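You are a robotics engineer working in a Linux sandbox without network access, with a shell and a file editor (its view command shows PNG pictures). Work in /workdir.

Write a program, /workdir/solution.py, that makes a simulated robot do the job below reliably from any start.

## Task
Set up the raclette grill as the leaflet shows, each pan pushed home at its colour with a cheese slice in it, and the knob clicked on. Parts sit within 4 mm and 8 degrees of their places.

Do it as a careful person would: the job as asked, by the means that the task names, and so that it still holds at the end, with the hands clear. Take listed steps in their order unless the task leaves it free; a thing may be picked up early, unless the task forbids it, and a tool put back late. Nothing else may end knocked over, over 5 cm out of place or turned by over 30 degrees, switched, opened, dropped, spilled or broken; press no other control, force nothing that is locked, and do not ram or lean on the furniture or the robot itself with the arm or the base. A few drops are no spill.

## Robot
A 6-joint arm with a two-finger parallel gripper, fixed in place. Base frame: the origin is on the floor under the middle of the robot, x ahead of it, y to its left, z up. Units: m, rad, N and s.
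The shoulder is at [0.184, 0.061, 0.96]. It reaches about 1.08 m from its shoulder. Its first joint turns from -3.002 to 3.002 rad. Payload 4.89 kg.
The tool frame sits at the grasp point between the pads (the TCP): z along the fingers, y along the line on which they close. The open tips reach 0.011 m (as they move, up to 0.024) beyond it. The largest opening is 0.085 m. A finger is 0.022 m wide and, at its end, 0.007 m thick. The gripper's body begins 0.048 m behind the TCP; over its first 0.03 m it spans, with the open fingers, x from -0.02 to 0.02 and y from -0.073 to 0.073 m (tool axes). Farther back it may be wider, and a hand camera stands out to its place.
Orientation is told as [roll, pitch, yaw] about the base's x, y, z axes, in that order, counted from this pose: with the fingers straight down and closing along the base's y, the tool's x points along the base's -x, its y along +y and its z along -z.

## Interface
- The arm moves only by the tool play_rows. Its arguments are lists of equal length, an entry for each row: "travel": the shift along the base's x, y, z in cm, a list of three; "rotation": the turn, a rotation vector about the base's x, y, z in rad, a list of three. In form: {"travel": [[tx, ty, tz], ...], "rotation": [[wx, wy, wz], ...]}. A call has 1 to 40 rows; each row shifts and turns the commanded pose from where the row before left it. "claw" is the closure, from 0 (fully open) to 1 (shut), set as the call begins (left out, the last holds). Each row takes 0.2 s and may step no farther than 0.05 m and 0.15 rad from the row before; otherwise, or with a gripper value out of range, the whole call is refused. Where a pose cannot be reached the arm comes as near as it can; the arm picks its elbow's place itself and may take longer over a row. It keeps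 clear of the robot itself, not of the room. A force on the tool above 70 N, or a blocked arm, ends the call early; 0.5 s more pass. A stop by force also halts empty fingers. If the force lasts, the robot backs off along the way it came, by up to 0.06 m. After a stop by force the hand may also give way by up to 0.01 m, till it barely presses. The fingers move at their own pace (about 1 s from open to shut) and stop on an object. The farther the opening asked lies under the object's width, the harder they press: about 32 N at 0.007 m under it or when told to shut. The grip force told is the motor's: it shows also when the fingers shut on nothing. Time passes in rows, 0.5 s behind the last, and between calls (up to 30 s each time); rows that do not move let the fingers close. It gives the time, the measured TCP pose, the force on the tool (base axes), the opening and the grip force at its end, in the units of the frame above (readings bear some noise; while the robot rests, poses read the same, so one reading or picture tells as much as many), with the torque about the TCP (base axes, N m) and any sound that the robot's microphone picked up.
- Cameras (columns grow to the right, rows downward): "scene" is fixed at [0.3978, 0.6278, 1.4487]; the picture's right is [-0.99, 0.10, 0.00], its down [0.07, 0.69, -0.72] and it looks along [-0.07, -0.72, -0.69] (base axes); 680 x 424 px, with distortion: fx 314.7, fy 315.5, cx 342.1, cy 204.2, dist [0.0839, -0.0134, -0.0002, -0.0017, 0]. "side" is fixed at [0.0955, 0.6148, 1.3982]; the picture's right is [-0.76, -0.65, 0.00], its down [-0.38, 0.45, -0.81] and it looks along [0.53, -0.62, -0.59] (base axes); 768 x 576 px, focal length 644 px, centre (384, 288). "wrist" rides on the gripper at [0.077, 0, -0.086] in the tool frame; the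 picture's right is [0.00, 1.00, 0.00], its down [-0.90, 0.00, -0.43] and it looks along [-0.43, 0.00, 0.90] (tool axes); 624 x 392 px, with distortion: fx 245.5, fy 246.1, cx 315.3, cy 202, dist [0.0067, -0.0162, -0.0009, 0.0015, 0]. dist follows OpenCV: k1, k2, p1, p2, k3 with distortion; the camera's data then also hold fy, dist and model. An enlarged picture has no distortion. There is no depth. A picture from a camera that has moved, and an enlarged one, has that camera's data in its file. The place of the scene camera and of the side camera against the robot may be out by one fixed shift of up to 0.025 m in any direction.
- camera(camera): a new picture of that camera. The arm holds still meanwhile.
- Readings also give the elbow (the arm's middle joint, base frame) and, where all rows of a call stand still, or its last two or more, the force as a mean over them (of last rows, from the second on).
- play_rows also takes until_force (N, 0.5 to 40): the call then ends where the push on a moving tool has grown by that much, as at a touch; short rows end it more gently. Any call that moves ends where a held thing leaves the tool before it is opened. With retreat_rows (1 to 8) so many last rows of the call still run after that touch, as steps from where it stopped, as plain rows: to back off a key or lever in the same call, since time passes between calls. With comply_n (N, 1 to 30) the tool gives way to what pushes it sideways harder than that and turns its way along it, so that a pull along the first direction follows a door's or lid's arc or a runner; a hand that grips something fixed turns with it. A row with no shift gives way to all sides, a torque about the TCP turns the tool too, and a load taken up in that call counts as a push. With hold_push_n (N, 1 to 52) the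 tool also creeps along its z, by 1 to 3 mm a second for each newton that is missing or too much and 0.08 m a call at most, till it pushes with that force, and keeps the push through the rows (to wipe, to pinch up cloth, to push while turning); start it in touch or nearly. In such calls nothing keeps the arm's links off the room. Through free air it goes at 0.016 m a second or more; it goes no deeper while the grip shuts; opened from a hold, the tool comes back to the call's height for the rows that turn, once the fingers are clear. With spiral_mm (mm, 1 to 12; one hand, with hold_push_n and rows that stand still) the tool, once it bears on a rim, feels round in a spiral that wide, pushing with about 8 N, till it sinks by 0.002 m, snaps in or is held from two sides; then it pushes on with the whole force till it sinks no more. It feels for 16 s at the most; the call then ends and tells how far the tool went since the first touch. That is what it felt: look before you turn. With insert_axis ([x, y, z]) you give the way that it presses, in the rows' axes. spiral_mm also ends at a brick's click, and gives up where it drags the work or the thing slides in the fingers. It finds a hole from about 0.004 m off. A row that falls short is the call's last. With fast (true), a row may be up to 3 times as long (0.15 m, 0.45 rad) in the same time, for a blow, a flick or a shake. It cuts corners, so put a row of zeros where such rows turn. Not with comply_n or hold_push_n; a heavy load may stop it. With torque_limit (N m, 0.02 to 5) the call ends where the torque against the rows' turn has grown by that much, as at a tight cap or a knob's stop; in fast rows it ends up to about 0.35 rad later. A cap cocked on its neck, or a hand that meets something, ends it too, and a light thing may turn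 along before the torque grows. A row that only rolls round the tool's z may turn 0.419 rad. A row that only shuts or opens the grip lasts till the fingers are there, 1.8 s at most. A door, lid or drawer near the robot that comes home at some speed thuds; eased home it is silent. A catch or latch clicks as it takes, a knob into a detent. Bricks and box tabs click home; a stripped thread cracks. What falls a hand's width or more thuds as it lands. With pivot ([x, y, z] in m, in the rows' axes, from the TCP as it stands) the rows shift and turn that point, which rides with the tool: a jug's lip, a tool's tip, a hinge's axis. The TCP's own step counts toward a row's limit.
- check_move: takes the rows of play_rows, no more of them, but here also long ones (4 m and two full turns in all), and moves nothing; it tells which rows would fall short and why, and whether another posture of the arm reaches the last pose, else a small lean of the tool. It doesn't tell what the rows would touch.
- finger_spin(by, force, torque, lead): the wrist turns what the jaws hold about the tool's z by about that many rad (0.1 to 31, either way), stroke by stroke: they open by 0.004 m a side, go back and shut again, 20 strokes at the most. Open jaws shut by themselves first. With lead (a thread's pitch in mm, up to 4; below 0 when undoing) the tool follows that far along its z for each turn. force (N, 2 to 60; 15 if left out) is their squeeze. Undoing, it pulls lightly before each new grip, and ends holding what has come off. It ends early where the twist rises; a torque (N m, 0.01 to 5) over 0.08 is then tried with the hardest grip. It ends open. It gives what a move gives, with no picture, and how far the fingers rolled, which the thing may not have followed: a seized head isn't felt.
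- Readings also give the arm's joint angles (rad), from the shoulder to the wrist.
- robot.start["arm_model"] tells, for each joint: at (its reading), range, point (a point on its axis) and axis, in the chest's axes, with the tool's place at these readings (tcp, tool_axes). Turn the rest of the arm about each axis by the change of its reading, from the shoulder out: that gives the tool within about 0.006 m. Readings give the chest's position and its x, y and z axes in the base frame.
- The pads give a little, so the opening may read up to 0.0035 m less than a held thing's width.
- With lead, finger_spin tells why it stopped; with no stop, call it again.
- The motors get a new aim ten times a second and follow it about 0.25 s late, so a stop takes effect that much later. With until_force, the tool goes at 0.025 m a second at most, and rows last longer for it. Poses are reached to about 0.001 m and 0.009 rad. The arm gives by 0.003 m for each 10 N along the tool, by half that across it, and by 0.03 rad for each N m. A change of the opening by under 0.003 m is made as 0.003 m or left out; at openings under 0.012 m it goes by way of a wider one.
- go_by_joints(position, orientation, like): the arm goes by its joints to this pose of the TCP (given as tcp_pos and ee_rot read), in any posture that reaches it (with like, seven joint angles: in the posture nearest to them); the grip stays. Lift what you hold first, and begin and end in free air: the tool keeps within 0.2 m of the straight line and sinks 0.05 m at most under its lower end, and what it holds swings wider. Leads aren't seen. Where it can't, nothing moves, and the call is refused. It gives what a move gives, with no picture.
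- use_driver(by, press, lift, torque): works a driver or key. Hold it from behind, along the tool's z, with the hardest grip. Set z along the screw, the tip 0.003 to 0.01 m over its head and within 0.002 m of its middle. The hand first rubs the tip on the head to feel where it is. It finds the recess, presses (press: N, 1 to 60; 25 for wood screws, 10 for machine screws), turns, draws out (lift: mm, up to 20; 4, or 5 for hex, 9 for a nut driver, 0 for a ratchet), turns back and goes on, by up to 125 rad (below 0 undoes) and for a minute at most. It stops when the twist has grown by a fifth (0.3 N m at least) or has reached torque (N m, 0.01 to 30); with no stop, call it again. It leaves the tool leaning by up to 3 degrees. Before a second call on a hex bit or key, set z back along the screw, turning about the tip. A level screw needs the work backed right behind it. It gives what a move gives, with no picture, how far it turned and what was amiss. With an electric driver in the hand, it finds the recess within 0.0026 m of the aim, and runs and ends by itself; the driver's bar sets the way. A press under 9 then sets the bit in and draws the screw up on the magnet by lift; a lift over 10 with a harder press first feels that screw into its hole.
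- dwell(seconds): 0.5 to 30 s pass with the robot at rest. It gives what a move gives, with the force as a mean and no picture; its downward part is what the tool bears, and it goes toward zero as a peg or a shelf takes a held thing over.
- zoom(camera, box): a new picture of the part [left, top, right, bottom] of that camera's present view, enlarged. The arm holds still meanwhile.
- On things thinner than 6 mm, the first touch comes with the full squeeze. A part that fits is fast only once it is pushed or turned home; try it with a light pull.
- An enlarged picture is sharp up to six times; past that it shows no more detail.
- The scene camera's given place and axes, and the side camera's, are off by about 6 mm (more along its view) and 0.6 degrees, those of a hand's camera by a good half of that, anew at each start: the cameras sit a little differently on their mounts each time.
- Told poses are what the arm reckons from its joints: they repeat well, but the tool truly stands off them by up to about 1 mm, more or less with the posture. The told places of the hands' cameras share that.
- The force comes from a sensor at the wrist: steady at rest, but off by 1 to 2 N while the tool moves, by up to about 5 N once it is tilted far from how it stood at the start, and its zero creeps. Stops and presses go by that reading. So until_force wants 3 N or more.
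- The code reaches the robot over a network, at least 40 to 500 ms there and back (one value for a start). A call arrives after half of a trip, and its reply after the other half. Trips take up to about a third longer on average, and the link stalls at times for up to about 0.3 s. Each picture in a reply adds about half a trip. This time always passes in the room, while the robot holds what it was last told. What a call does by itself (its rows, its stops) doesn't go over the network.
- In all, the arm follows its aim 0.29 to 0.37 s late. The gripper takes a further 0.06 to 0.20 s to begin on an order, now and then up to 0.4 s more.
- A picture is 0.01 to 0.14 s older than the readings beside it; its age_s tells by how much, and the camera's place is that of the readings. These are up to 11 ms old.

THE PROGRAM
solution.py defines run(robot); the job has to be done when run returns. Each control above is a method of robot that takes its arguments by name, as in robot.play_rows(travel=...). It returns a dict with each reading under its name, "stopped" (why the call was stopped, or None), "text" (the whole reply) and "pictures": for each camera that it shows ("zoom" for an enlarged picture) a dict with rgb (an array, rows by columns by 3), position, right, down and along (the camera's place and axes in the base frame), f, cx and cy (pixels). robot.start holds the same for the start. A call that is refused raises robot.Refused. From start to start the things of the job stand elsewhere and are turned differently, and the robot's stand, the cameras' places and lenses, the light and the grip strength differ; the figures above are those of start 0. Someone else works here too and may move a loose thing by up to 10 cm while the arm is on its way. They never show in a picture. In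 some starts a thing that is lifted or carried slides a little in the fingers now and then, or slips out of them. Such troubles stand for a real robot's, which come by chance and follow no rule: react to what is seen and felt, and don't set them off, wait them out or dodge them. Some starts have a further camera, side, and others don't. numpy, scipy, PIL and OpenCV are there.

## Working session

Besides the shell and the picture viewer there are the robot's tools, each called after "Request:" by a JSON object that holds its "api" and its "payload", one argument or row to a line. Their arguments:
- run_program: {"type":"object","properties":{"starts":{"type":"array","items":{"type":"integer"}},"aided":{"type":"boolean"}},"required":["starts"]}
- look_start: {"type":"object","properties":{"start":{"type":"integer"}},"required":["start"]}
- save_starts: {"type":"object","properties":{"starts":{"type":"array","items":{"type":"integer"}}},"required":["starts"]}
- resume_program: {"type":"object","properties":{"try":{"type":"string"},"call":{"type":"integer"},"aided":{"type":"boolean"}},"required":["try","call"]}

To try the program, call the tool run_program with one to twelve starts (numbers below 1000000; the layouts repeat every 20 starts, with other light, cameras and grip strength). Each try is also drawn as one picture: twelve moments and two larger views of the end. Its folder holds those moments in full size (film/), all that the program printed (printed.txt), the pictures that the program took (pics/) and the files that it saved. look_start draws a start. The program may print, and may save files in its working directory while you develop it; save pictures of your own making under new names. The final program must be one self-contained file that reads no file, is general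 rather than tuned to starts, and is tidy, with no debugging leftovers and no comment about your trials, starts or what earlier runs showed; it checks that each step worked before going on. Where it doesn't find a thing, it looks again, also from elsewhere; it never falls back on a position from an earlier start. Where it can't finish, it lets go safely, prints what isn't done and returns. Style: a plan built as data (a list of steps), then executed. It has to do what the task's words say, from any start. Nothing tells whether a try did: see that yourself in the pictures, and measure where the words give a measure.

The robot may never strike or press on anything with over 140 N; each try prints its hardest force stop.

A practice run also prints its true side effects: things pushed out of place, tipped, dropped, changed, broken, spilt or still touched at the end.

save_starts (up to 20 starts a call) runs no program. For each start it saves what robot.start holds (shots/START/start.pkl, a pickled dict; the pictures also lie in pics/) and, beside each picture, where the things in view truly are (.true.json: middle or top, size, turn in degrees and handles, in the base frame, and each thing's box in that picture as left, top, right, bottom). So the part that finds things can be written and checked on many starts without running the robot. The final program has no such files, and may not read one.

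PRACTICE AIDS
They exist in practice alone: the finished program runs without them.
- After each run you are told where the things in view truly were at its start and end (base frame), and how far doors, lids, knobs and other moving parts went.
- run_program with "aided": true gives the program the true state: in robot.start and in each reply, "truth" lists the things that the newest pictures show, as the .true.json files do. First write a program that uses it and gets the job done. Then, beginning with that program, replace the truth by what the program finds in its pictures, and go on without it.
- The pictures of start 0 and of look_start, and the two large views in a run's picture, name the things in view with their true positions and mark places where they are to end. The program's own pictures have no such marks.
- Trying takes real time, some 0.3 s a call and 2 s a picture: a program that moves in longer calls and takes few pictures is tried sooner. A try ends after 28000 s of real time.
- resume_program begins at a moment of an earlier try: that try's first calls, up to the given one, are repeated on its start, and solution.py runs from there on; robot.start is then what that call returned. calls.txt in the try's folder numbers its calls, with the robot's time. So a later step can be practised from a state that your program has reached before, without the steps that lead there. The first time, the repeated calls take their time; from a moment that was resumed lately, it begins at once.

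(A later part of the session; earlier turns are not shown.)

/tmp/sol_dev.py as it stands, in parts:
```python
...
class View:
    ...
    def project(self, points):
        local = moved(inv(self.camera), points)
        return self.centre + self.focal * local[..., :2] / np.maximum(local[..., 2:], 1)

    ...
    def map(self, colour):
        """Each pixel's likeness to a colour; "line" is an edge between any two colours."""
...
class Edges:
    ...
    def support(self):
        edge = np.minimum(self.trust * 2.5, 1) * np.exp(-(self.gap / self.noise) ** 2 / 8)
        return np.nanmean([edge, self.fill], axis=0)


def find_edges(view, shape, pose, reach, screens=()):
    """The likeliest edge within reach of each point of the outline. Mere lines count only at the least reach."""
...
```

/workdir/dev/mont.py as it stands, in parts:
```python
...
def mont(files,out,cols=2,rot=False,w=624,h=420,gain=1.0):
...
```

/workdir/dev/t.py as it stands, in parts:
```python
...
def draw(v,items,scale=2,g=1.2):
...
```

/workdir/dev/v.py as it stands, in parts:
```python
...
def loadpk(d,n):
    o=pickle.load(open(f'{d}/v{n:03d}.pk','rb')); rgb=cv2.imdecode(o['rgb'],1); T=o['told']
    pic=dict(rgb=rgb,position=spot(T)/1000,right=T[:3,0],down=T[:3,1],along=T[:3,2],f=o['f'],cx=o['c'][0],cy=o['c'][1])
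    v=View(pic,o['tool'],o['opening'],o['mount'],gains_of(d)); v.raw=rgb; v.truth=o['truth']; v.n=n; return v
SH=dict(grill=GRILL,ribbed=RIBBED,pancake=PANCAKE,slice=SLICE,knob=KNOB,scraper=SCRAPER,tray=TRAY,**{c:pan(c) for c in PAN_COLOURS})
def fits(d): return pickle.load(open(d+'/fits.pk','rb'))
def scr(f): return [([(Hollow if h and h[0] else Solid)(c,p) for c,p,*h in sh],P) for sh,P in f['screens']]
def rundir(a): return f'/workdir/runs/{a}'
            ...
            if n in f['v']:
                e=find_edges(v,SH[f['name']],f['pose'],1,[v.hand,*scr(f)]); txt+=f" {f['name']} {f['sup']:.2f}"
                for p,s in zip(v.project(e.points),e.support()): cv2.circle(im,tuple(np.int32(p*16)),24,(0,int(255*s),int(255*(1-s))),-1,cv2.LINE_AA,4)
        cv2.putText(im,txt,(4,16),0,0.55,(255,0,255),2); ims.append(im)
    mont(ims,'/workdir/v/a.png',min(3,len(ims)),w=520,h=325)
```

```bash
cd /workdir; cat src/20_shapes.py; cat src/40_arm.py
```

```text
# ---------------------------------------------------------------- the kit and the hand
# Each part's frame lies under its middle. The grill's x points to its knob, its y to its back.

LANES = (-103.5, -34.5, 34.5, 103.5)
SLOTS = [(-155, y) for y in (40.5, 13.5, -13.5, -40.5)]
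SHAFT = (155, -14.8)
PAN_COLOURS = ("red", "yellow", "green", "blue")
BOWL = 35.3

GRILL = [
    block("orange", (138, 172), (-56, 56), (4, 79), edge=2),
    block("orange", (-172, -138), (-56, 56), (4, 79)),
    block(None, (-138, 138), (-56, 56), (4, 20)),
    *[block(None, (-138, 138), about(side * 50, 12), (66, 74)) for side in (-1, 1)],
    *[block(None, (-138, 138), about(side * 55, 2), (74, 77)) for side in (-1, 1)],
    block(None, (-138, 138), (33, 56), (20, 36)),
    block(None, (-138, 138), about(-15.5, 6), (57, 63)),
    block(None, (-138, 138), about(15.5, 6), (57, 63)),
    block(None, (-1.5, 1.5), (-53, 53), (70, 77)),
    block("line", about(SHAFT[0], 5.5), about(SHAFT[1], 5.5), (79, 88)),
    *[block("line", about(x, 10.3), about(y, 24), (79, 79.1)) for x, y in SLOTS],
]


def pan(colour):
    return [block(colour, about(0, 16.3), (-67, -6.2), (5, 18), edge=2.7),
            Hollow("grey", block(None, about(0, 63.4), about(BOWL, 63.4), (0, 12.3), corner=6, edge=3).points),
            block(None, (-6.5, 6.5), (-7, 4), (8, 12)),
            *[block(None, about(side, 1), about(BOWL, 54), (3, 11.3)) for side in (-30, 30)],
            *[block(None, about(0, 54), about(BOWL + side, 1), (3, 11.3)) for side in (-30, 30)]]


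def cheese(width):
    return [block("cream", about(0, width), (-25, 25), (0, 8), edge=1.4)]


PLATE = [block("grey", (-67, 67), (-52, 52), (0, 4.1)),
         block("black", (-22, 22), about(45, 12), (4.1, 27.4), edge=2)]
RIBBED = PLATE + [block("line", about(14.15 * i, 2.6), (-45.4, 33), (4.1, 5.3)) for i in range(-4, 5)]
PANCAKE = PLATE + [Hollow("line", lathed((radius, 4.4), (radius, 4.5)) + (x, -6.1, 0))
                   for x in (-32.1, 32.1) for radius in (26.5, 28.9)]
SLICE = cheese(50)
KNOB = [Solid("grey", lathed((13.2, 0), (13.7, 4), (13.7, 17.5), (12.2, 20)))]
SCRAPER = [block("wood", about(0, 12.1), about(0, 7.3), (57, 112), edge=2.2),
           Solid("wood", [(i * x, j * y, z) for i in (-1, 1) for j in (-1, 1)
                           for x, y, z in ((10.2, 1.5, 0), (10.2, 2.5, 14), (10.2, 2.5, 48), (5.5, 2.5, 59.5))])]
TRAY = [block("tray", about(0, 331), about(0, 246), (7, 14), corner=20),
        block(None, about(0, 331), about(0, 246), (0, 6))]
TRAY_RIMS = [block(None, about(side * 161, 9), about(0, 246), (0, 14)) for side in (-1, 1)] + [
    block(None, about(0, 331), about(side * 118.5, 9), (0, 14)) for side in (-1, 1)]
SLICE_HOLDER = [block(None, (-21, 21), (-25, -13), about(4, 22))]
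SCRAPER_HOLDER = [block(None, (-15, 15), (-8, 8), (0, 24))]
ROOM = [block(None, (-800, 800), (-260, 600), (-40, 0)),  # the table, and where the leaflet leans
        Solid(None, [(x, y, z) for x in (-215, 215) for y, z in ((172, 0), (272, 320), (450, 0), (450, 320))])]


def fingertip(opening):
    """How far the fingertips reach beyond the tool frame."""
    return np.sqrt(57.15 ** 2 - (opening / 2 - 6) ** 2) - 32.7


@lru_cache(maxsize=64)
def fingers(opening):
    """Bounds of the two fingers and their links in the tool frame."""
    tip, half = fingertip(opening), opening / 2

    def piece(side, *sections):
        return Solid(None, [(x, side * y, z) for z, width, ys in sections for x in (-width, width) for y in ys])

    return [solid for side in (-1, 1) for solid in (
        piece(side, (tip, 9, (half, half + 7)), (tip - 7, 11, (half, half + 13)), (tip - 38, 13.5, (half, half + 16))),
        piece(side, (tip - 30, 13.5, (half + 3, half + 14)), (tip - 44, 13.5, (half, half + 31)),
              (-45, 20, (half / 2, half / 5 + 64)), (-100, 20, (0, 66))))]


HAND = [block(None, (-38, 38), (-38, 38), (-240, -85), corner=20), block(None, (-55, -33), (-25, 25), (-130, -83))]
CAMERA = [block(None, (64, 95), (-25, 25), (-125, -82))]


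# ---------------------------------------------------------------- the arm

DOWN = turn(y=180)  # the tool with its fingers straight down


class Trouble(Exception):
    """Something went otherwise than planned, and has to be looked at afresh."""


def wrist_middle(pose):
    """The tool's yaw at which the last joint is in the middle of its range."""
    x, y = spot(pose)[:2] - (60, 0)
    return np.degrees(np.arctan2(y, x) - np.arcsin(min(1, 133 / np.hypot(x, y))))


def bearing(pose):
    """A tool pose as position, yaw within the last joint's range, and lean about x and y."""
    z, w = Rotation.from_matrix((pose @ DOWN)[:3, :3]).as_quat()[2:]
    middle = wrist_middle(pose)
    yaw = middle + (np.degrees(2 * np.arctan2(z, w)) - middle + 180) % 360 - 180
    return np.r_[spot(pose), yaw, turn_of(turn(z=-yaw) @ pose @ DOWN)[:2]]


def stance(x, y, z, yaw, roll=0.0, pitch=0.0):
    return shift(x, y, z) @ turn(z=yaw) @ turn(roll, pitch) @ DOWN


def path(poses, stride, swing):
    """The poses after the first, with more between them so that no step exceeds stride or swing."""
    steps = []
    for start, end in zip(map(bearing, poses), map(bearing, poses[1:])):
        count = int(max(norm((end - start)[:3]) / stride, norm((end - start)[3:]) / swing)) + 1
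        steps += [stance(*between) for between in np.linspace(start, end, count + 1)[1:]]
    return steps


def rows(poses):
    pairs = list(zip(poses, poses[1:]))
    return dict(travel=[((spot(b) - spot(a)) / 10).tolist() for a, b in pairs],
                rotation=[np.radians(turn_of(b @ inv(a))).tolist() for a, b in pairs])


class Arm:
    def __init__(self, robot):
        self.robot, self.snaps, self.mount, self.gains = robot, 0, np.eye(4), None
        self.still_holds = lambda: False  # asked when the robot reports that a held thing has left
        self.read(robot.start)
        self.lens = (robot.start["pictures"] if "wrist" in robot.start["pictures"]
                     else robot.camera(camera="wrist")["pictures"])["wrist"]
        self.eye = inv(self.pose) @ camera_pose(self.lens)

    def read(self, reply):
        roll, pitch, yaw = np.degrees(reply["ee_rot"])
        self.pose = shift(*1000 * np.array(reply["tcp_pos"])) @ turn(z=yaw) @ turn(y=pitch) @ turn(x=roll) @ DOWN
        self.opening, self.burden = 1000 * reply["opening"], -reply["wrist_force"][2]
        self.snaps += any("heard" in line and "snap" in line for line in reply["text"].splitlines())
        return reply["stopped"] or ""

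    def body(self, opening=None):
        return HAND + CAMERA + fingers(round(self.opening if opening is None else opening))

    @property
    def pads(self):
        """The middle of the pads, with y along their line of closing and x level."""
        pose = self.pose @ shift(z=12)
        level = np.cross(pose[:3, 1], (0, 0, 1))
        pose[:3, 0], pose[:3, 2] = level / norm(level), np.cross(level / norm(level), pose[:3, 1])
        return pose

    def reaches(self, poses):
        for stride in (30, 45, 70, 110, 200):
            steps = [self.pose] + path([self.pose, *poses], stride, stride / 4)
            if len(steps) <= 41:
                break
        try:
            return "every row is in reach" in self.robot.check_move(**rows(steps))["text"]
        except self.robot.Refused:
            return False

    def move(self, *poses, stride=40, guard=None):
        """Goes through the poses; tells whether it got there before the force grew by guard."""
        stops = [self.pose] + [pose for pose in poses for _ in range(2)]  # a still row keeps each corner sharp
        steps = [self.pose] + path(stops, stride, np.clip(stride / 4, 1, 7.5))
        options = {"until_force": guard} if guard else {}
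        while len(steps) > 1:
            stopped = self.read(self.robot.play_rows(**rows(steps[:41]), **options))
            if not stopped:
                steps = steps[40:]
            elif "left the tool" in stopped:
                if not self.still_holds():
                    raise Trouble("it slipped out of the fingers")
                nearest = np.argmin([norm(bearing(step) - bearing(self.pose)) for step in steps[:41]])
                steps = [self.pose] + path([self.pose, *steps[nearest + 1:]], stride, 7.5)
            elif guard:
                return False
            else:
                raise Trouble(stopped)
        if norm(spot(self.pose) - spot(poses[-1])) > 10:
            raise Trouble("the arm fell short")
        return True

    def grip(self, opening):
        if min(opening, self.opening) < 84:
            claw = float(np.clip(1 - opening / 85, 0, 1))
            self.read(self.robot.play_rows(travel=[[0, 0, 0]], rotation=[[0, 0, 0]], claw=claw))

    def click(self):
        """Presses what it holds down, feeling round for the seat, and tells whether it was heard to snap on."""
        before = self.snaps
        self.read(self.robot.play_rows(**rows([self.pose] * 6), hold_push_n=28, spiral_mm=4, insert_axis=[0, 0, -1]))
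        return self.snaps > before

    def rest(self):
        self.read(self.robot.dwell(seconds=0.8))

    def view(self, points):
        """A picture from where the hand stands, enlarged to the points."""
        self.rest()
        local = moved(inv(self.pose @ self.eye @ self.mount), points)
        size = np.array(self.lens["rgb"].shape[1::-1])
        pixels = self.lens["f"] * local[:, :2] / np.maximum(local[:, 2:], 1) + (self.lens["cx"], self.lens["cy"])
        low, high = pixels.min(axis=0).clip(0, size), pixels.max(axis=0).clip(0, size)
        half = size / 2 * np.clip(max((high - low) / size), 1 / 5, 1)
        middle = ((low + high) / 2).clip(half, size - half)
        box = np.int32(np.r_[middle - half, middle + half]).tolist()
        picture = self.robot.zoom(camera="wrist", box=box)["pictures"]["zoom"]
        self.pose = camera_pose(picture) @ inv(self.eye)
        if self.gains is None:
            self.gains = white_balance(picture["rgb"])
        return View(picture, self.pose, self.opening, self.mount, self.gains)
```

```bash
cd /workdir; cat dev/hooks.py | cut -c1-260; grep -c . /dev/null; for f in runs/0{20,21,22,23,24,25,26,27,28,29,30,31}_*/printed.txt; do grep -H -B1 "it slipped\|no longer in the fingers" $f | grep -o "runs/[0-9a-z_]*\|To .*" | tr '\n' ' ' | sed 's/runs\/[0-9a-z_]* runs/runs/g; s/: it slipped out of the fingers.//g'; grep -q "it slipped\|no longer in" $f && echo; done | cut -c1-200
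```

```text
# ======== development hooks (not part of the final program)
import pickle as _pk, time as _tm, traceback as _tb, sys as _sys
np.set_printoptions(precision=1, suppress=True, linewidth=200)
_D = dict(n=0, truth=None, t=0, fits=[], sup=[], all={}, cap=2600, t0=None)
class _Cap(BaseException): pass
_read = Arm.read
def _r(self, reply):
    if reply.get('truth'): _D['truth'] = reply['truth']
    _D['t'] = reply['time']; _D['F'] = reply['wrist_force']; _D['G'] = reply['gripper_force']; _D['text'] = reply['text']; s = _read(self, reply)
    for l in reply['text'].splitlines():
        if 'heard' in l or 'out of reach' in l: print(f"      ! {_D['t']:.0f}s", l[:150])
    if s and 'changed by as much' not in s: print(f"      ! {_D['t']:.0f}s stopped", s[:120], spot(self.pose))
    if _D['t'] > _D['cap']: raise _Cap()
    return s
Arm.read = _r
_view = Arm.view
def _v(self, points):
    v = _view(self, points)
    _D['n'] += 1; v.n = _D['n']; v.truth = _D['truth']
    _pk.dump(dict(rgb=cv2.imencode('.jpg', np.uint8(_D['rgb']), [1, 97, cv2.IMWRITE_JPEG_SAMPLING_FACTOR, 0x111111])[1], told=v.told, tool=v.tool, opening=v.opening, mount=v.mount, f=v.focal, c=v.centre, truth=v.truth), open(f'v{v.n:03d}.pk', 'wb'))
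    return v
Arm.view = _v
_vi = View.__init__
def _vinit(self, picture, *a): _D['rgb'] = picture['rgb']; _vi(self, picture, *a)
View.__init__ = _vinit
def _nm(part): return {'cheese slice': 'slice'}.get(part.name, part.name.split()[0])
def _err(part, truth):
    c = part.middle + (0, 0, -2)*np.array(part.name == 'grill'); T = [t for t in (truth or []) if _nm(part) in t['name']]
    if not T: return ''
    t = min(T, key=lambda t: norm(1000*np.array(t['centre'])-c)); q = part.pose
    return f"err {c-1000*np.array(t['centre'])} yaw {(heading(q)-t['yaw']+45)%90-45:.1f} tilt {slant(q[:3,2]):.1f}/{t['tilt']}"
_fit = fit
def fit(*a, **k):
    q, s = _fit(*a, **k); _D['sup'].append((s, q))
    if _sys._getframe(1).f_code.co_name == 'shows': print(f'    shows sup {s:.2f} at', spot(q).round())
    return q, s
def _pack(screens, c): return [([(x.colour, x.points, isinstance(x, Hollow)) for x in sh], p) for sh, p in screens if norm(spot(p)-c) < 250]
_refit = Scene.refit
def _rf(self, part, views, *spreads, **k):
    _D['sup'] = []; prior, c = part.pose, part.middle; ok = _refit(self, part, views, *spreads, **k); who = _sys._getframe(1).f_code.co_name
    F = views[-1].tool[:3, :3] if who == 'holds' else np.eye(3); S = [s for s, q in _D['sup']]
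    used = [i for i, (s, q) in enumerate(_D['sup']) if np.allclose(q, part.pose, atol=1e-6)]
    if who != 'find_laid_out': print(f"    {'fit' if ok else 'FAIL'} {who} {_nm(part)} v{[v.n for v in views]} sup {S[0]:.2f}" + (f"->{S[used[0]]:.2f}#{used[0]}" if used and used[0] else f"(max {max(S):.2f})" if not ok else '') + f" d {(part.middle-c)@F} {turn
    _D['fits'].append(dict(who=who, name=_nm(part), v=[v.n for v in views], prior=prior, pose=part.pose if ok else max(_D['sup'], key=lambda x: x[0])[1], ok=ok, sup=max(S), spreads=spreads, frame=k.get('frame'), credit=k.get('credit', 0), screens=_pack(self.sc
    return ok
Scene.refit = _rf
_cand = Scene.candidates
def _cd(self, views, part, *a):
    _D['sup'] = []; r = _cand(self, views, part, *a); who = _sys._getframe(1).f_code.co_name
    if who == 'search':
        print(f"    candidates {part.name} v{[v.n for v in views]}", [(round(float(s), 2), spot(q).round().tolist(), round(slant(q[:3, 2]))) for s, q in sorted(_D['sup'], key=lambda x: -x[0])[:3]],
              'truth', [(t['centre'], t['yaw'], t['tilt']) for t in (views[0].truth or []) if _nm(part) in t['name']])
        for s, q in sorted(_D['sup'], key=lambda x: -x[0])[:1]: _D['fits'].append(dict(who=who, name=_nm(part), v=[v.n for v in views], prior=q, pose=q, ok=True, sup=s, spreads=[LEVEL], frame=None, credit=0, screens=_pack(self.screens(part), spot(q))))
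    if who == 'find_laid_out': _D.setdefault('st', {}).setdefault(id(part), []).append(round(float(r[0][0]), 2) if r else 0)
    return r
Scene.candidates = _cd
_move = Arm.move
def _m(self, *poses, **k):
    ok = _move(self, *poses, **k)
    if k.get('guard') and (not ok or k['stride'] <= 1 or k['guard'] > 10): print(f"    move {k['stride']}/{k['guard']}N {'free' if ok else 'TOUCH'} short {spot(self.pose)-spot(poses[-1])} F {_D['F']} op {self.opening:.1f} g {_D['G']}")
    return ok
Arm.move = _m
_click = Arm.click
def _cl(self):
    a = spot(self.pose).copy(); t = _D['t']; r = _click(self); print('    click', r, spot(self.pose)-a, f"{_D['t']-t:.1f}s F", _D['F'], ' | '.join(l for l in _D['text'].splitlines() if 'went' in l or 'felt' in l or 'spiral' in l)[:300]); return r
Arm.click = _cl
_lift = Worker.lift
def _l(self, part):
    rest = Arm.rest
    def r(s): rest(s); print(f'    weight {s.burden-self.unladen:.1f} op {s.opening:.1f} g {_D["G"]}')
    Arm.rest = r
    try: _lift(self, part)
    finally: Arm.rest = rest
Worker.lift = _l
_attempt = Worker.attempt
def _p(self, step):
    print(f"[{_D['t']:.0f}s] {step.words} try {step.tries+1}"); _attempt(self, step)
    if step.part.known and step.base.known:
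        e = min([inv(step.goal) @ step.part.pose @ t for t in step.part.kind.twins], key=lambda e: norm(turn_of(e))); print('    DONE' if step.done else '    UNDONE', spot(e), turn_of(e))
Worker.attempt = _p
_choose = Worker.choose
def _c(self, step, pose):
    global clear
    cl, rc, log = clear, Arm.reaches, []
    def c2(*a): r = cl(*a); log.append(('pick' if len(a[1]) > 1 else 'put', r)); return r
    def r2(s, p): r = rc(s, p); log.append(('reach', r)); return r
    clear, Arm.reaches = c2, r2
    try: r = _choose(self, step, pose)
    finally: clear, Arm.reaches = cl, rc
    who = _sys._getframe(1).f_code.co_name
    if who in ('detour', 'free'):
        _D['det'] = _D.get('det', 0)+1
        if not r and _D['det'] <= 2: print('    detour no way', step.aside, {k: log.count(k) for k in set(log)})
        return r
    if not r: _D['det'] = 0; print('    no way', {k: log.count(k) for k in set(log)}, step.part.middle.round(), step.part.pose[:3, 1].round(2), step.part.pose[:3, 2].round(2)); return r
    if who == 'advance': return r
    pass; print('    choose' + ' ASIDE'*step.aside, step.kind.grasps.index(r[0]), 'pick', bearing(step.part.pose@r[1]@r[0].tool).round(), 'put', bearing(step.goal@r[2]@r[0].tool).round(), r[3]); return r
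Worker.choose = _c
_drag = Worker.drag
def _dg(self, part, way, places):
    rest = Arm.rest; F = []
    def r(s): rest(s); F.append(round(-s.burden, 1))
    Arm.rest = r
    try: _drag(self, part, way, places)
    finally: Arm.rest = rest; print('    drag', way.round(), F)
Worker.drag = _dg
_stock = Scene.take_stock
def _s(self):
    _D['st'] = {}; _D['all'] = {}; _stock(self)
    print(f"[{_D['t']:.0f}s] mount", spot(self.arm.mount), turn_of(self.arm.mount), 'grill', spot(self.grill.pose), round(heading(self.grill.pose), 1), 'trays', [(spot(t).round(), round(heading(t), 1)) for t in self.trays])
    for p in self.parts:
        e = _err(p, list(_D['all'].values())) if p.known else 'MISSING'
        if p.laid_out: print('  stock', p.name, _D['st'].get(id(p)), p.middle.round() if p.known else '', round(heading(p.pose)) if p.known else '', e)
Scene.take_stock = _s
_run = run
class _Spy:
    def __init__(s, r): s.__dict__['r'] = r
    def __getattr__(s, k): return getattr(s.r, k)
    def zoom(s, **k):
        o = s.r.zoom(**k); _D['truth'] = o.get('truth'); _D['all'].update({(t['name'], tuple(t['centre'])): t for t in _D['truth'] or []}); return o
def run(robot):
    try: _run(_Spy(robot))
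    except BaseException: print(_tb.format_exc())
    _pk.dump(_D['fits'], open('fits.pk', 'wb')); print('end', _D['t'], 'cpu', _tm.process_time(), '\n'*3000)
0
runs/020_start10 To lay a slice in the green pan: the cheese slice is no longer in the fingers. 
runs/020_start13 To set the pancake plate on 
runs/020_start16 To lay a slice in the blue pan: the cheese slice is no longer in the fingers. 
runs/020_start2 To lay a slice in the yellow pan: the cheese slice is no longer in the fingers. runs/020_start2 To lay a slice in the yellow pan: the cheese slice is no longer in the fingers. runs/020
runs/022_start0 To lay a slice in the green pan runs/022_start0 To push the red pan home runs/022_start0 To lay a slice in the red pan: the cheese slice is no longer in the fingers. runs/022_start0 To
runs/022_start11 To lay a slice in the green pan runs/022_start11 To push the red pan home runs/022_start11 To set the ribbed plate on runs/022_start11 To click the knob on runs/022_start11 To stand s
runs/022_start15 To lay a slice in the green pan runs/022_start15 To push the red pan home runs/022_start15 To set the ribbed plate on runs/022_start15 To click the knob on runs/022_start15 To stand s
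runs/022_start4 To lay a slice in the green pan runs/022_start4 To push the red pan home runs/022_start4 To set the ribbed plate on runs/022_start4 To click the knob on runs/022_start4 To stand scrape
runs/022_start7 To lay a slice in the green pan runs/022_start7 To push the red pan home runs/022_start7 To set the ribbed plate on runs/022_start7 To click the knob on runs/022_start7 To stand scrape
runs/022_start8 To lay a slice in the green pan runs/022_start8 To push the red pan home runs/022_start8 To set the ribbed plate on runs/022_start8 To click the knob on runs/022_start8 To stand scrape
runs/024_start0 To push the blue pan home runs/024_start0 To set the pancake plate on runs/024_start0 To stand scraper 2 in its slot runs/024_start0 To stand scraper 4 in its slot 
runs/024_start11 To push the blue pan home runs/024_start11 To set the ribbed plate on runs/024_start11 To stand scraper 3 in its slot runs/024_start11 To stand scraper 4 in its slot 
runs/024_start15 To push the blue pan home runs/024_start15 To set the ribbed plate on runs/024_start15 To stand scraper 1 in its slot runs/024_start15 To stand scraper 2 in its slot 
runs/024_start4 To push the yellow pan home runs/024_start4 To set the ribbed plate on runs/024_start4 To stand scraper 1 in its slot runs/024_start4 To stand scraper 3 in its slot 
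runs/024_start7 To push the yellow pan home runs/024_start7 To set the pancake plate on runs/024_start7 To stand scraper 1 in its slot runs/024_start7 To stand scraper 2 in its slot 
runs/024_start8 To push the red pan home runs/024_start8 To set the pancake plate on runs/024_start8 To stand scraper 1 in its slot runs/024_start8 To stand scraper 2 in its slot 
runs/025_start61 To stand scraper 2 in its slot 
runs/025_start66 To push the blue pan home 
runs/025_start70 To push the green pan home 
runs/026_start80 To set the ribbed plate on runs/026_start80 To stand scraper 1 in its slot runs/026_start80 To stand scraper 2 in its slot runs/026_start80 To stand scraper 3 in its slot runs/026_sta
runs/026_start81 To stand scraper 1 in its slot runs/026_start81 To stand scraper 2 in its slot runs/026_start81 To stand scraper 3 in its slot runs/026_start81 To stand scraper 4 in its slot 
runs/026_start82 To stand scraper 1 in its slot runs/026_start82 To stand scraper 1 in its slot runs/026_start82 To stand scraper 2 in its slot runs/026_start82 To stand scraper 3 in its slot runs/026
runs/026_start84 To stand scraper 1 in its slot runs/026_start84 To stand scraper 2 in its slot runs/026_start84 To stand scraper 3 in its slot 
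runs/026_start85 To stand scraper 1 in its slot runs/026_start85 To stand scraper 2 in its slot runs/026_start85 To stand scraper 2 in its slot runs/026_start85 To stand scraper 3 in its slot runs/026
runs/026_start86 To stand scraper 1 in its slot runs/026_start86 To stand scraper 2 in its slot runs/026_start86 To stand scraper 3 in its slot runs/026_start86 To stand scraper 4 in its slot 
runs/026_start87 To stand scraper 1 in its slot runs/026_start87 To stand scraper 2 in its slot runs/026_start87 To stand scraper 3 in its slot runs/026_start87 To stand scraper 4 in its slot 
runs/026_start88 To stand scraper 1 in its slot runs/026_start88 To stand scraper 2 in its slot runs/026_start88 To stand scraper 3 in its slot runs/026_start88 To stand scraper 4 in its slot 
runs/027_start92 To lay a slice in the blue pan runs/027_start92 To push the red pan home runs/027_start92 To stand scraper 1 in its slot runs/027_start92 To stand scraper 2 in its slot runs/027_start
runs/027_start93 To click the knob on runs/027_start93 To stand scraper 1 in its slot runs/027_start93 To stand scraper 2 in its slot runs/027_start93 To stand scraper 3 in its slot runs/027_start93 T
runs/027_start94 To stand scraper 1 in its slot runs/027_start94 To stand scraper 2 in its slot runs/027_start94 To stand scraper 4 in its slot 
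runs/027_start95 To stand scraper 1 in its slot runs/027_start95 To stand scraper 2 in its slot runs/027_start95 To stand scraper 3 in its slot runs/027_start95 To stand scraper 4 in its slot 
runs/027_start96 To stand scraper 1 in its slot runs/027_start96 To stand scraper 2 in its slot runs/027_start96 To stand scraper 3 in its slot runs/027_start96 To stand scraper 4 in its slot 
runs/027_start97 To lay a slice in the green pan: the cheese slice is no longer in the fingers. runs/027_start97 To stand scraper 1 in its slot runs/027_start97 To stand scraper 2 in its slot runs/027
runs/027_start98 To stand scraper 1 in its slot runs/027_start98 To stand scraper 2 in its slot runs/027_start98 To stand scraper 3 in its slot runs/027_start98 To stand scraper 4 in its slot 
runs/027_start99 To stand scraper 1 in its slot runs/027_start99 To stand scraper 2 in its slot runs/027_start99 To stand scraper 3 in its slot runs/027_start99 To stand scraper 4 in its slot 
runs/028_start100 To push the blue pan home runs/028_start100 To push the green pan home runs/028_start100 To lay a slice in the yellow pan runs/028_start100 To push the yellow pan home runs/028_start
runs/028_start101 To lay a slice in the green pan runs/028_start101 To push the green pan home runs/028_start101 To lay a slice in the yellow pan runs/028_start101 To push the red pan home runs/028_st
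runs/028_start102 To lay a slice in the green pan runs/028_start102 To push the yellow pan home runs/028_start102 To lay a slice in the red pan runs/028_start102 To push the red pan home runs/028_star
runs/028_start103 To push the green pan home runs/028_start103 To lay a slice in the yellow pan runs/028_start103 To lay a slice in the red pan runs/028_start103 To lay a slice in the red pan: the che
runs/028_start104 To push the blue pan home runs/028_start104 To lay a slice in the green pan runs/028_start104 To push the yellow pan home runs/028_start104 To lay a slice in the red pan runs/028_sta
runs/028_start105 To push the blue pan home runs/028_start105 To lay a slice in the green pan runs/028_start105 To lay a slice in the yellow pan runs/028_start105 To push the red pan home runs/028_sta
runs/028_start106 To lay a slice in the blue pan runs/028_start106 To push the blue pan home runs/028_start106 To push the green pan home runs/028_start106 To lay a slice in the red pan runs/028_start
runs/028_start107 To lay a slice in the green pan: the cheese slice is no longer in the fingers. runs/028_start107 To push the yellow pan home runs/028_start107 To lay a slice in the red pan runs/028_
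runs/029_start108 To stand scraper 1 in its slot: it slipped. runs/029_start108 To stand scraper 2 in its slot: it slipped. 
runs/029_start109 To stand scraper 1 in its slot: it slipped. runs/029_start109 To stand scraper 2 in its slot: it slipped. 
runs/029_start110 To stand scraper 1 in its slot: it slipped. runs/029_start110 To stand scraper 2 in its slot: it slipped. runs/029_start110 To stand scraper 3 in its slot: it slipped. 
runs/029_start111 To stand scraper 1 in its slot: it slipped. runs/029_start111 To stand scraper 2 in its slot: it slipped. runs/029_start111 To click the knob on 
runs/029_start115 To stand scraper 1 in its slot: it slipped. runs/029_start115 To stand scraper 2 in its slot: it slipped. runs/029_start115 To stand scraper 2 in its slot 
runs/029_start117 To push the yellow pan home runs/029_start117 To push the yellow pan home runs/029_start117 To stand scraper 1 in its slot: it slipped. runs/029_start117 To stand scraper 2 in its sl
runs/030_start123 To stand scraper 1 in its slot 
runs/030_start124 To push the red pan home 
runs/030_start125 To set the pancake plate on 
runs/030_start129 To stand scraper 3 in its slot 
runs/030_start132 To stand scraper 2 in its slot runs/030_start132 To stand scraper 3 in its slot 
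runs/031_start140 To stand scraper 2 in its slot runs/031_start140 To stand scraper 2 in its slot 
runs/031_start143 To set the ribbed plate on runs/031_start143 To set the ribbed plate on runs/031_start143 To stand scraper 4 in its slot runs/031_start143 To stand scraper 4 in its slot 
```

```bash
cd /workdir; cat src/30_vision.py; sed -n 60,134p src/10_geometry.py
```

```text
# ---------------------------------------------------------------- seeing

SHADES = {  # how each material looks, from deep shade to glare
    "grey": "0a0a0a 1a120e 1a1616 2a2616 2a2a2e 3a3a3e 5e626a 868a92 e2daea",
    "tray": "22160e 2a1e16 322622 4a3226 5a3a2a 5a3a2a 563e32 624232 724e3a 6a5246 6e5242 967e72",
    "table": "16222a 2a3e4e 324e62 3a5a72 4e7a96 82ceea",
    "orange": "52261e 662616 5a3a3a 963216 da5a2e e65a26 de662e fa7a36 e27a56 f69642 f6925a faae5e eeaa86 eecebe",
    "red": "be221e ea2e2a ca3e3e de8a8e",
    "yellow": "966e1a eaca2e eeda42 f2f26a f6feb2",
    "green": "2a522a 3e9646 a6deba",
    "blue": "121e3e 224292 3a7aea 668ade a6c2ee",
    "cream": "3a2e16 624a1e 9e8a46 a68e42 f2d26e ded282 f2e6a2 f6feda",
    "wood": "362616 56321a 423a2a 825a32 86623a 926a3e 927246 9a7e52 a6966e f6ba72 eace9a d6d2b6 faeac6 eef2e6",
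}
BACKGROUNDS = ("grey", "tray", "table", "orange")
LOOKALIKES = {"yellow": ("cream", "wood"), "cream": ("yellow", "wood"), "wood": ("cream",),
              "orange": ("red", "yellow", "cream")}
TABLE_TINT = np.array([0.68, 1.02, 1.30])


def colour_tables():
    """For each material, how likely it is against the backgrounds at each colour of a 64 x 64 x 64 cube."""
    def tint(rgb):
        r, g, b = np.log(np.float32(rgb) + 12).T
        glare = np.clip((np.max(rgb, axis=1) - 215) / 40, 0, 1)
        return np.stack([r - g, g - b, (r + g + b) / 15 + 0.2 * glare], axis=1)

    cube = tint(np.indices((64, 64, 64)).reshape(3, -1).T * 4 + 2)
    likeness = {}
    for name, shades in SHADES.items():
        tints = tint([list(bytes.fromhex(shade)) for shade in shades.split()])
        gaps = [norm(cube - one, axis=1) / (0.06 + 0.08 * norm(one[:2])) for one in tints]
        likeness[name] = np.float32(sum((1 + gap ** 2 / 4) ** -4 for gap in gaps)).reshape(64, 64, 64)
    return {name: value / (sum(likeness[other] for other in {name, *BACKGROUNDS}) + 0.01)
            for name, value in likeness.items()}


COLOURS = colour_tables()


def white_balance(rgb):
    """The gains that give the blue table its usual tint."""
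    r, g, b = np.moveaxis(np.float32(rgb), 2, 0)
    table = np.float32(rgb)[(g > 1.2 * r + 5) & (b > 1.05 * g) & (b < 1.6 * g) & (b < 250)]
    if len(table) < 2000:
        return np.ones(3)
    return TABLE_TINT / np.median(table / table.mean(axis=1, keepdims=True), axis=0)


def sample(image, pixels):
    count = pixels.size // 2
    rows = np.resize(np.float32(pixels), (count // 256 + 1, 256, 2))
    values = cv2.remap(image, rows, None, cv2.INTER_LINEAR, borderMode=cv2.BORDER_REPLICATE)
    return values.reshape((-1,) + image.shape[2:])[:count].reshape(pixels.shape[:-1] + image.shape[2:])


def camera_pose(picture):
    pose = shift(*1000 * np.array(picture["position"]))
    pose[:3, :3] = Rotation.from_matrix(np.array([picture[k] for k in ("right", "down", "along")]).T).as_matrix()
    return pose


class View:
    """One undistorted picture of the wrist camera, and the hand as it stood."""

    def __init__(self, picture, tool, opening, mount, gains):
        self.told, self.mount, self.tool, self.opening = camera_pose(picture), mount, tool, opening
        self.focal, self.centre = picture["f"], np.array([picture["cx"], picture["cy"]])
        self.rgb = cv2.GaussianBlur(np.float32(picture["rgb"] * gains).clip(0, 255), (0, 0), 0.8)
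        self.size = np.array(self.rgb.shape[1::-1])
        self.hand = (HAND + fingers(round(opening)), tool)
        self.maps = {}

    @property
    def camera(self):
        return self.told @ self.mount

    def project(self, points):
        local = moved(inv(self.camera), points)
        return self.centre + self.focal * local[..., :2] / np.maximum(local[..., 2:], 1)

    def frames(self, pixels, margin=3):
        return ((pixels > margin) & (pixels < self.size - 1 - margin)).all(axis=-1)

    def map(self, colour):
        """Each pixel's likeness to a colour; "line" is an edge between any two colours."""
        if colour not in self.maps:
            if colour == "line":
                self.maps[colour] = np.zeros(self.rgb.shape[:2], np.float32)
            elif colour == "black":
                self.maps[colour] = self.map("grey") * np.exp(-self.rgb.mean(axis=2) / 90)
            else:
                r, g, b = np.moveaxis(np.uint8(self.rgb) // 4, 2, 0)
                self.maps[colour] = COLOURS[colour][r, g, b]
        return self.maps[colour]

    def blank(self, shape, pose):
        """Takes a known thing's colours out of the picture, lest it be found again as another."""
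        for solid in shape:
            corners = moved(pose, solid.points)
            if solid.colour in SHADES and moved(inv(self.camera), corners)[:, 2].min() > 10:
                ring = cv2.convexHull(np.int32(self.project(corners)))
                for colour in (solid.colour, *LOOKALIKES.get(solid.colour, ())):
                    cv2.fillConvexPoly(self.map(colour), ring, 0)


def outline(view, shape, pose, screens=(), spacing=6.0):
    """Points on the unhidden outline of each solid: (colour, points, outward directions)."""
    eye = spot(view.camera)
    pieces = []
    for solid in shape:
        if solid.colour:
            corners = moved(pose, solid.points)
            pixels = view.project(corners)
            ring = cv2.convexHull(np.float32(pixels), returnPoints=False)[:, 0]
            ring = np.append(ring, ring[0])
            way = np.r_[0, np.cumsum(norm(np.diff(pixels[ring], axis=0), axis=1))]
            stops = np.linspace(0, way[-1], int(np.clip(way[-1] / spacing, 8, 250)), endpoint=False)
            side = np.searchsorted(way, stops, side="right") - 1
            run = corners[ring[side + 1]] - corners[ring[side]]
            points = corners[ring[side]] + run * ((stops - way[side]) / np.diff(way)[side])[:, None]
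            outward = np.cross(run, points - eye)
            pieces.append((solid, points, outward / norm(outward, axis=1)[:, None]))
    owners = np.concatenate([[shape.index(solid)] * len(points) for solid, points, _ in pieces])
    colours = np.array([shape[owner].colour for owner in owners])
    points, outward = (np.vstack([piece[k] for piece in pieces]) for k in (1, 2))
    seen = np.ones(len(points), bool)
    for solids, place in [(shape, pose), *screens]:
        own = solids is shape and place is pose
        local_eye, local = moved(inv(place), eye), moved(inv(place), points + 0.6 * outward)
        rays = (local - local_eye) / norm(local - local_eye, axis=1)[:, None]
        for index, solid in enumerate(solids):
            near = norm(np.cross(rays, solid.middle - local_eye), axis=1) < solid.radius + 2
            near &= seen & ~(own & (owners == index))
            if near.any():
                blends = (colours[near] == solid.colour) & (solid.colour != "line")
                seen[near] = ~solid.hides(local_eye, local[near], -0.2 if own else 1.0,
                                          np.where(blends, 1.1, 1.0)[:, None])
    return colours[seen], points[seen], outward[seen]


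@dataclass
class Edges:
    """What a picture shows along an outline."""
    points: np.ndarray
    outward: np.ndarray
    gap: np.ndarray       # from the outline outward to the edge found
    trust: np.ndarray     # 0 to 1: how sharp that edge is, and how well its colours suit
    fill: np.ndarray      # 0 to 1: how far the solid's colour reaches up to the outline and no farther, if it has one
    noise: np.ndarray

    def weights(self, reach):
        return self.trust / (1 + (self.gap / np.maximum(self.noise, reach / 4)) ** 2) / self.noise ** 2

    def support(self):
        edge = np.minimum(self.trust * 2.5, 1) * np.exp(-(self.gap / self.noise) ** 2 / 8)
        return np.nanmean([edge, self.fill], axis=0)


def find_edges(view, shape, pose, reach, screens=()):
    """The likeliest edge within reach of each point of the outline. Mere lines count only at the least reach."""
    shape = [solid for solid in shape if solid.colour != "line" or reach <= 1]
    colours, points, outward = outline(view, shape, pose, screens)
    framed = view.frames(view.project(points))
    colours, points, outward = colours[framed], points[framed], outward[framed]
    if not len(points):
        return Edges(points, outward, *np.zeros((4, 0)))
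    across = view.project(points + outward) - view.project(points)
    pixel = 1 / norm(across, axis=1)
    side = int(np.clip(0.8 / np.median(pixel), 2, 5))
    span = int(reach / np.median(pixel)) + 2 + side
    steps = np.arange(-span, span + 1)
    path = view.project(points)[:, None] + (across * pixel[:, None])[:, None] * steps[:, None]
    rgb = sample(view.rgb, path)
    around, change = cv2.blur(rgb, (2 * side + 3, 1)) + 15, np.gradient(rgb, axis=1)
    level = around.mean(axis=2)
    shading = change.mean(axis=2) / level
    slope = np.hypot(shading, 1.5 * norm(change - around * shading[..., None], axis=2) / level)
    sharp = slope / (slope + 0.018)
    suits, fill = np.full(slope.shape, 0.5), np.full(len(points), np.nan)
    for colour in set(colours) - {"line"}:
        likeness = sample(view.map(colour), path[colours == colour])
        drop = np.roll(likeness, side, axis=1) - np.roll(likeness, -side, axis=1)
        suits[colours == colour] = np.clip(0.1 * np.roll(likeness, side, axis=1) + drop, 0.02, 1)
        inner, outer = likeness[:, span - side - 1], likeness[:, span + side + 2]
        fill[colours == colour] = inner * (1 - 0.8 * outer)
    peak = (slope >= np.roll(slope, 1, axis=1)) & (slope > np.roll(slope, -1, axis=1))
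    trust = sharp ** 2 * suits * peak * (abs(steps) <= span - side)
    best = np.argmax(trust * np.exp(-(steps / (span - side)) ** 2), axis=1).clip(1, 2 * span - 1)
    rows = np.arange(len(points))
    before, top, after = (slope[rows, best + k] for k in (-1, 0, 1))
    fine = np.clip((after - before) / (2 * (2 * top - before - after) + 1e-6), -0.5, 0.5)
    gap, trust, noise = (steps[best] + fine) * pixel, trust[rows, best], np.hypot(0.25, 0.5 * pixel)
    return Edges(points, outward, gap, trust, fill, noise)


def levers(edges, frame):
    """How each edge point moves outward with a shift and a turn of frame."""
    outward = edges.outward @ frame[:3, :3]
    return np.c_[outward, np.radians(np.cross(moved(inv(frame), edges.points), outward))]


def twist(amounts):
    return shift(*amounts[:3]) @ turn(*amounts[3:])


FINE = (1, 1, 1)  # how far from the outline edges are sought, round by round
REACHES = (5, 4, 3, 2, 1.5, 1, 1)
INDEPENDENT = 0.1  # neighbouring outline points err alike, so each counts for less


def fit(views, shape, pose, spread, frame=None, screens=(), reaches=REACHES, credit=0):
    """Refines a pose, which may be out by spread along and about the axes of frame.

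    Gives the pose and the share of its outline that the pictures bear out; credit is a number
    of further outline points that are taken on trust.
    """
    frame = shift(*spot(pose)) if frame is None else frame
    relative, amounts = inv(frame) @ pose, np.zeros(6)
    stiffness = np.diag(1 / np.maximum(spread, 1e-3) ** 2)
    for reach in reaches:
        normal, pull = stiffness.copy(), -stiffness @ amounts
        for view in views:
            edges = find_edges(view, shape, pose, reach, [view.hand, *screens])
            rows = levers(edges, frame @ shift(*amounts[:3]))
            weighted = rows.T * edges.weights(reach) * INDEPENDENT
            normal, pull = normal + weighted @ rows, pull + weighted @ edges.gap
        amounts = amounts + np.linalg.solve(normal, pull)
        pose = frame @ twist(amounts) @ relative
    support = np.concatenate([find_edges(view, shape, pose, 1, [view.hand, *screens]).support() for view in views])
    return pose, (support.sum() + credit) / (len(support) + credit + 5)


def calibrate(views, grill):
    """Finds how the camera truly sits on the hand, together with the grill's pose."""
    start, amounts = grill, np.zeros(12)
    stiffness = np.diag(1 / np.array([20, 20, 20, 0.01, 0.01, 5] + [3] * 3 + [0.5] * 3) ** 2)
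    for reach in (10, 10, 8, 8, 6, 6) + REACHES:
        normal, pull = stiffness.copy(), -stiffness @ amounts
        for view in views:
            edges = find_edges(view, GRILL, grill, reach, [view.hand])
            rows = np.c_[levers(edges, grill), -levers(edges, view.camera)]
            weighted = rows.T * edges.weights(reach) * INDEPENDENT
            normal, pull = normal + weighted @ rows, pull + weighted @ edges.gap
        amounts = amounts + np.linalg.solve(normal, pull)
        grill = start @ twist(amounts[:6])
        for view in views:
            view.mount = twist(amounts[6:])
    return views[0].mount, grill


def rough_poses(view, shape, rests, ground, grain):
    """Poses on the ground points, the likeliest first, at which the shape's colours fill its outline."""
    shape = [solid for solid in shape if solid.colour in (*SHADES, None)]
    coloured = [solid for solid in shape if solid.colour]
    pixel = np.median(norm(ground - spot(view.camera), axis=1)) / view.focal
    maps = {solid.colour: cv2.GaussianBlur(view.map(solid.colour), (0, 0), 0.4 * grain / pixel) for solid in coloured}
    found = []
    for rest in rests:
        likely = ground
        for solid in coloured:
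            pixels = view.project(likely + moved(rest, solid.middle))
            filled = (sample(maps[solid.colour], pixels) > 0.2) | isinstance(solid, Hollow)  # a vessel may hold anything
            likely = likely[view.frames(pixels) & filled]
        tiles = likely[:, :2] // (15 * grain) @ [1000, 1]
        for tile in np.unique(tiles):
            places = likely[tiles == tile]
            middle = places.mean(axis=0)
            colours, points, outward = outline(view, shape, shift(*middle) @ rest, (), 2 * grain / pixel)
            scores = np.zeros(len(places))
            for colour in set(colours):
                rim, step = points[colours == colour] - middle, 0.8 * grain * outward[colours == colour]
                inner, outer = (view.project(places[:, None] + rim + k * step) for k in (-1, 1))
                contrast = sample(maps[colour], inner) - sample(maps[colour], outer)
                scores += (contrast * view.frames(outer, 0)).sum(axis=1) / (len(colours) + 5)
            found.append((scores.max(), shift(*places[scores.argmax()]) @ rest))
    return [pose for score, pose in sorted(found, key=lambda item: -item[0]) if score > 0.1]



    def __init__(self, colour, points):
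        hull = ConvexHull(points)
        self.colour = colour
        self.points = hull.points[hull.vertices]
        self.planes = np.unique(hull.equations.round(5), axis=0)
        self.middle = (self.points.min(0) + self.points.max(0)) / 2
        self.radius = norm(self.points - self.middle, axis=1).max()

    def at(self, pose):
        solid = copy.copy(self)
        solid.points, solid.middle = moved(pose, self.points), moved(pose, self.middle)
        solid.planes = self.planes @ inv(pose)
        return solid

    def distance(self, points):
        """A lower bound of each point's distance, negative inside."""
        return (points @ self.planes[:, :3].T + self.planes[:, 3]).max(axis=1)

    def gap(self, other):
        """A lower bound of the gap to another solid, negative where they overlap."""
        return max((b.points @ a.planes[:, :3].T + a.planes[:, 3]).min(axis=0).max()
                   for a, b in ((self, other), (other, self)))

    def hides(self, eye, points, margin, beyond=1.0):
        """Whether the sight lines from eye to points pass through the solid grown by margin."""
        start = self.planes[:, :3] @ eye + self.planes[:, 3] - margin
        rate = (points - eye) @ self.planes[:, :3].T
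        crossing = -start / np.where(rate == 0, 1e-9, rate)
        enter = np.where(rate < 0, crossing, 0).max(axis=1)
        leave = np.where(rate >= 0, crossing, beyond).min(axis=1)
        return enter < leave


class Hollow(Solid):
    """The outside of a vessel: it has an outline, but hides nothing by itself."""

    def hides(self, eye, points, margin, beyond=1.0):
        return np.zeros(len(points), bool)


def block(colour, xs, ys, zs, corner=0.0, edge=0.0):
    """A box whose upright corners and whose level edges are rounded by these radii."""
    corner = max(corner, edge)
    arc = np.radians(np.linspace(0, 90, 7 if corner > 8 else 3))
    points = []
    for lean in np.radians([0, 45, 90] if edge else [0]):
        reach, rise = corner - edge * (1 - np.cos(lean)), edge * (1 - np.sin(lean))
        for i, j, z in itertools.product((0, 1), (0, 1), (zs[0] + rise, zs[1] - rise)):
            points += [(xs[i] + (2 * i - 1) * (reach * np.cos(a) - corner),
                        ys[j] + (2 * j - 1) * (reach * np.sin(a) - corner), z) for a in arc]
    return Solid(colour, np.array(points))


def lathed(*profile):
    """Points on circles about the z axis, one for each (radius, z)."""
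    return np.array([(radius * np.cos(a), radius * np.sin(a), z)
                     for a in np.radians(range(0, 360, 12)) for radius, z in profile])


def about(middle, size):
    return middle - size / 2, middle + size / 2


def clear(body, poses, obstacles, margin):
    """Whether the body keeps the margin from all obstacles at each of the poses."""
    middles, radii = np.reshape([o.middle for o in obstacles], (-1, 3)), np.array([o.radius for o in obstacles])
    for pose, solid in itertools.product(poses, body):
        solid = solid.at(pose)
        near = np.flatnonzero(norm(middles - solid.middle, axis=1) < radii + solid.radius + margin)
        if any(solid.gap(obstacles[i]) < margin for i in near):
            return False
    return True
```

```bash
cd /workdir; p(){ grep -A$3 "DROP $2 " runs/031_start$1/printed.txt | grep -v "study grill\|UNDONE\|weight" | cut -c1-175; echo; }; p 140 10 16; p 141 15 14; p 141 4 14; p 143 9 8; p 143 11 8; p 140 11 12
```

```text
    DROP 10 at [412. -87. 153.] v 276
[3705s] stand scraper 2 in its slot try 1
    candidates scraper v[277, 278] [(0.37, [518.0, -435.0, 760.0], 94), (0.37, [519.0, -435.0, 760.0], 94), (0.37, [519.0, -435.0, 760.0], 94)] truth []
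    fit study scraper v[279, 280] sup 0.10->0.61#10 d [-10.8   3.3  13.1] [31.2  0.1 -3.8] 
    no way {('pick', False): 32} [ 562. -422.  769.] [ 0.1 -0.8 -0.5] [1.  0.1 0. ]
    detour no way False {('pick', False): 96}
    detour no way False {('pick', False): 56, ('pick', True): 20, ('put', False): 20}
    choose ASIDE 40 pick [ 577. -432.  789. -172.  -31.    1.] put [604. 292. 776. 150. -30.   0.] 16
    FAIL take scraper v[281] sup 0.19(max 0.34) d [0. 0. 0.] [ 0. -0.  0.] 
To stand scraper 2 in its slot: the scraper is not where it was.
[3761s] stand scraper 2 in its slot try 2
    fit study scraper v[284, 285] sup 0.59 d [ 0.  -0.1  0. ] [ 0.  -0.  -0.2] 
    no way {('pick', False): 32} [ 563. -422.  769.] [ 0.1 -0.8 -0.5] [1.  0.1 0. ]
    detour no way False {('pick', False): 96}
    detour no way False {('pick', False): 64, ('pick', True): 16, ('put', False): 16}

    DROP 15 at [ 93. -38. 141.] v 348
[3965s] stand scraper 4 in its slot try 1
    candidates scraper v[349, 350] [(0.48, [396.0, 25.0, 753.0], 94), (0.48, [395.0, 26.0, 753.0], 94), (0.47, [396.0, 27.0, 753.0], 94)] truth []
    fit study scraper v[351, 352] sup 0.37->0.63#10 d [ 6.  -9.3  7.8] [-13.4   5.3  -3.1] 
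    no way {('reach', False): 3, ('pick', True): 4, ('put', True): 6, ('pick', False): 8, ('put', False): 1} [364.  56. 758.] [ 0.8  0.6 -0.2] [-0.7  0.7 -0.2]
    detour no way False {('pick', False): 96}
    choose ASIDE 43 pick [336.  94. 772. 131.  13.  10.] put [511. 318. 776. -60.  30.  -0.] 16
    FAIL take scraper v[353] sup 0.26(max 0.30) d [0. 0. 0.] [-0. -0.  0.] 
To stand scraper 4 in its slot: the scraper is not where it was.
[4006s] stand scraper 4 in its slot try 2
    fit study scraper v[356, 357] sup 0.61->0.61#2 d [-0.1  0.  -0. ] [-0.  -0.   0.1] 
    no way {('reach', False): 3, ('pick', True): 4, ('put', True): 6, ('pick', False): 8, ('put', False): 1} [363.  56. 758.] [ 0.7  0.6 -0.2] [-0.7  0.7 -0.2]
    detour no way False {('pick', False): 96}

    DROP 4 at [419.  25. 138.] v 117
[1532s] stand scraper 4 in its slot try 1
    candidates scraper v[118, 119] [(0.74, [540.0, -413.0, 760.0], 94), (0.54, [544.0, -429.0, 760.0], 94), (0.51, [549.0, -414.0, 750.0], 90)] truth []
    fit study scraper v[120, 121] sup 0.64->0.85#16 d [-1.   0.5  2.6] [-3.1  0.3 -1. ] 
    choose 14 pick [ 525. -297.  770.   97.    1.   52.] put [402. 197. 895.   2.   0. -45.] 16
    fit take scraper v[122] sup 0.86 d [-0.5 -0.1 -0. ] [ 0.  -0.  -0.1] 
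      ! 1581s stopped stopped in row 7: the arm was blocked (forearm on something outside); the commanded pose is now the measured one [ 524.6 -296.5  800.2]
    move 5/4N TOUCH short [-0.2  0.2 25.9] F [0.3, 1.2, 0.3] op 22.8 g 0.1
To stand scraper 4 in its slot: the fingers met something beside the scraper.
[1586s] stand scraper 4 in its slot try 2
    fit study scraper v[125, 126] sup 0.82 d [0.6 0.2 0. ] [-0.   0.   0.1] 
    choose 14 pick [ 525. -297.  770.   97.    1.   52.] put [402. 198. 895.   2.   0. -45.] 16
    fit take scraper v[127] sup 0.86 d [-0.7 -0.4 -0. ] [-0.  -0.  -0.1] 

    DROP 9 at [141.  25. 141.] v 196
[2778s] stand scraper 3 in its slot try 1
    candidates scraper v[197, 198] [(0.57, [602.0, -91.0, 753.0], 94), (0.57, [602.0, -91.0, 753.0], 94), (0.56, [602.0, -92.0, 753.0], 94)] truth []
    fit study scraper v[199, 200] sup 0.27->0.52#16 d [ 1.   1.3 -7.7] [22.3 29.6 -4.4] 
    no way {} [ 570. -135.  742.] [-0.6  0.5  0.6] [-0.7 -0.7 -0. ]
    detour no way False {('pick', False): 96}
    detour no way False {('pick', False): 96}
    no way {('pick', False): 16} [ 570. -135.  742.] [-0.6  0.5  0.6] [-0.7 -0.7 -0. ]
To stand scraper 3 in its slot: there is no way to grip the scraper.

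    DROP 11 at [ 93.   0. 151.] v 236
[3265s] stand scraper 1 in its slot try 1
    candidates scraper v[237, 238] [(0.56, [599.0, -150.0, 753.0], 94), (0.56, [599.0, -150.0, 754.0], 94), (0.56, [599.0, -150.0, 754.0], 94)] truth []
    fit study scraper v[239, 240] sup 0.56 d [-0.9 -0.3  0.1] [ 0.  0. -0.] 
    no way {('pick', False): 32} [ 629. -104.  750.] [ 0.8 -0.6 -0. ] [ 0.6  0.8 -0.1]
    detour no way False {('pick', False): 96}
    detour no way False {('pick', False): 96}
    no way {('pick', False): 16} [ 629. -104.  750.] [ 0.8 -0.6 -0. ] [ 0.6  0.8 -0.1]
    detour no way True {('pick', False): 16}

    DROP 11 at [ 411. -114.   98.] v 312
[4090s] stand scraper 1 in its slot try 1
    candidates scraper v[315, 316] [(0.56, [494.0, -424.0, 746.0], 0), (0.56, [494.0, -424.0, 746.0], 0), (0.56, [494.0, -424.0, 746.0], 0)] truth []
    fit study scraper v[317, 318] sup 0.59 d [0.2 0.3 0.1] [0.  0.  0.7] 
    choose 0 pick [ 494. -423.  863.  -83.   -0.   -0.] put [634. 147. 896.   1.   0.  -0.] 16
    fit take scraper v[319] sup 0.66->0.66#1 d [-0.2 -0.1  0. ] [-0.  -0.  -0.1] 
To stand scraper 1 in its slot: the scraper is stuck.
[4184s] stand scraper 1 in its slot try 2
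    fit study scraper v[322, 323] sup 0.60->0.61#6 d [ 1.6 -1.  -0. ] [ 0.   0.  -0.5] 
```

```bash
cd /workdir/dev; export OMP_NUM_THREADS=1; cat > v2.py <<'E'
from v import *
ims=[]
for a in sys.argv[1:]:
    run,ns=a.split(':'); d=rundir(run); F=fits(d)
    for n in map(int,ns.split(',')):
        v=loadpk(d,n); im=draw(v,[],1); txt=f'{run[-3:]}:{n}'
        for f in F:
            if n in f['v']:
                e=find_edges(v,SH[f['name']],f['pose'],1,[v.hand,*scr(f)]); txt+=f" {f['name']} {f['sup']:.2f}"
                for p,s in zip(v.project(e.points),e.support()): cv2.circle(im,tuple(np.int32(p*16)),20,(0,int(255*s),int(255*(1-s))),-1,cv2.LINE_AA,4)
        cv2.putText(im,txt,(4,16),0,0.55,(255,0,255),2); ims.append(im)
mont(ims,'/workdir/v/a.png',min(3,len(ims)),w=520,h=325)
E
python v2.py 031_start141:389,390,351 031_start143:199,200 031_start141:352 031_start140:279,280 031_start143:239
```

```text
(no output)
```

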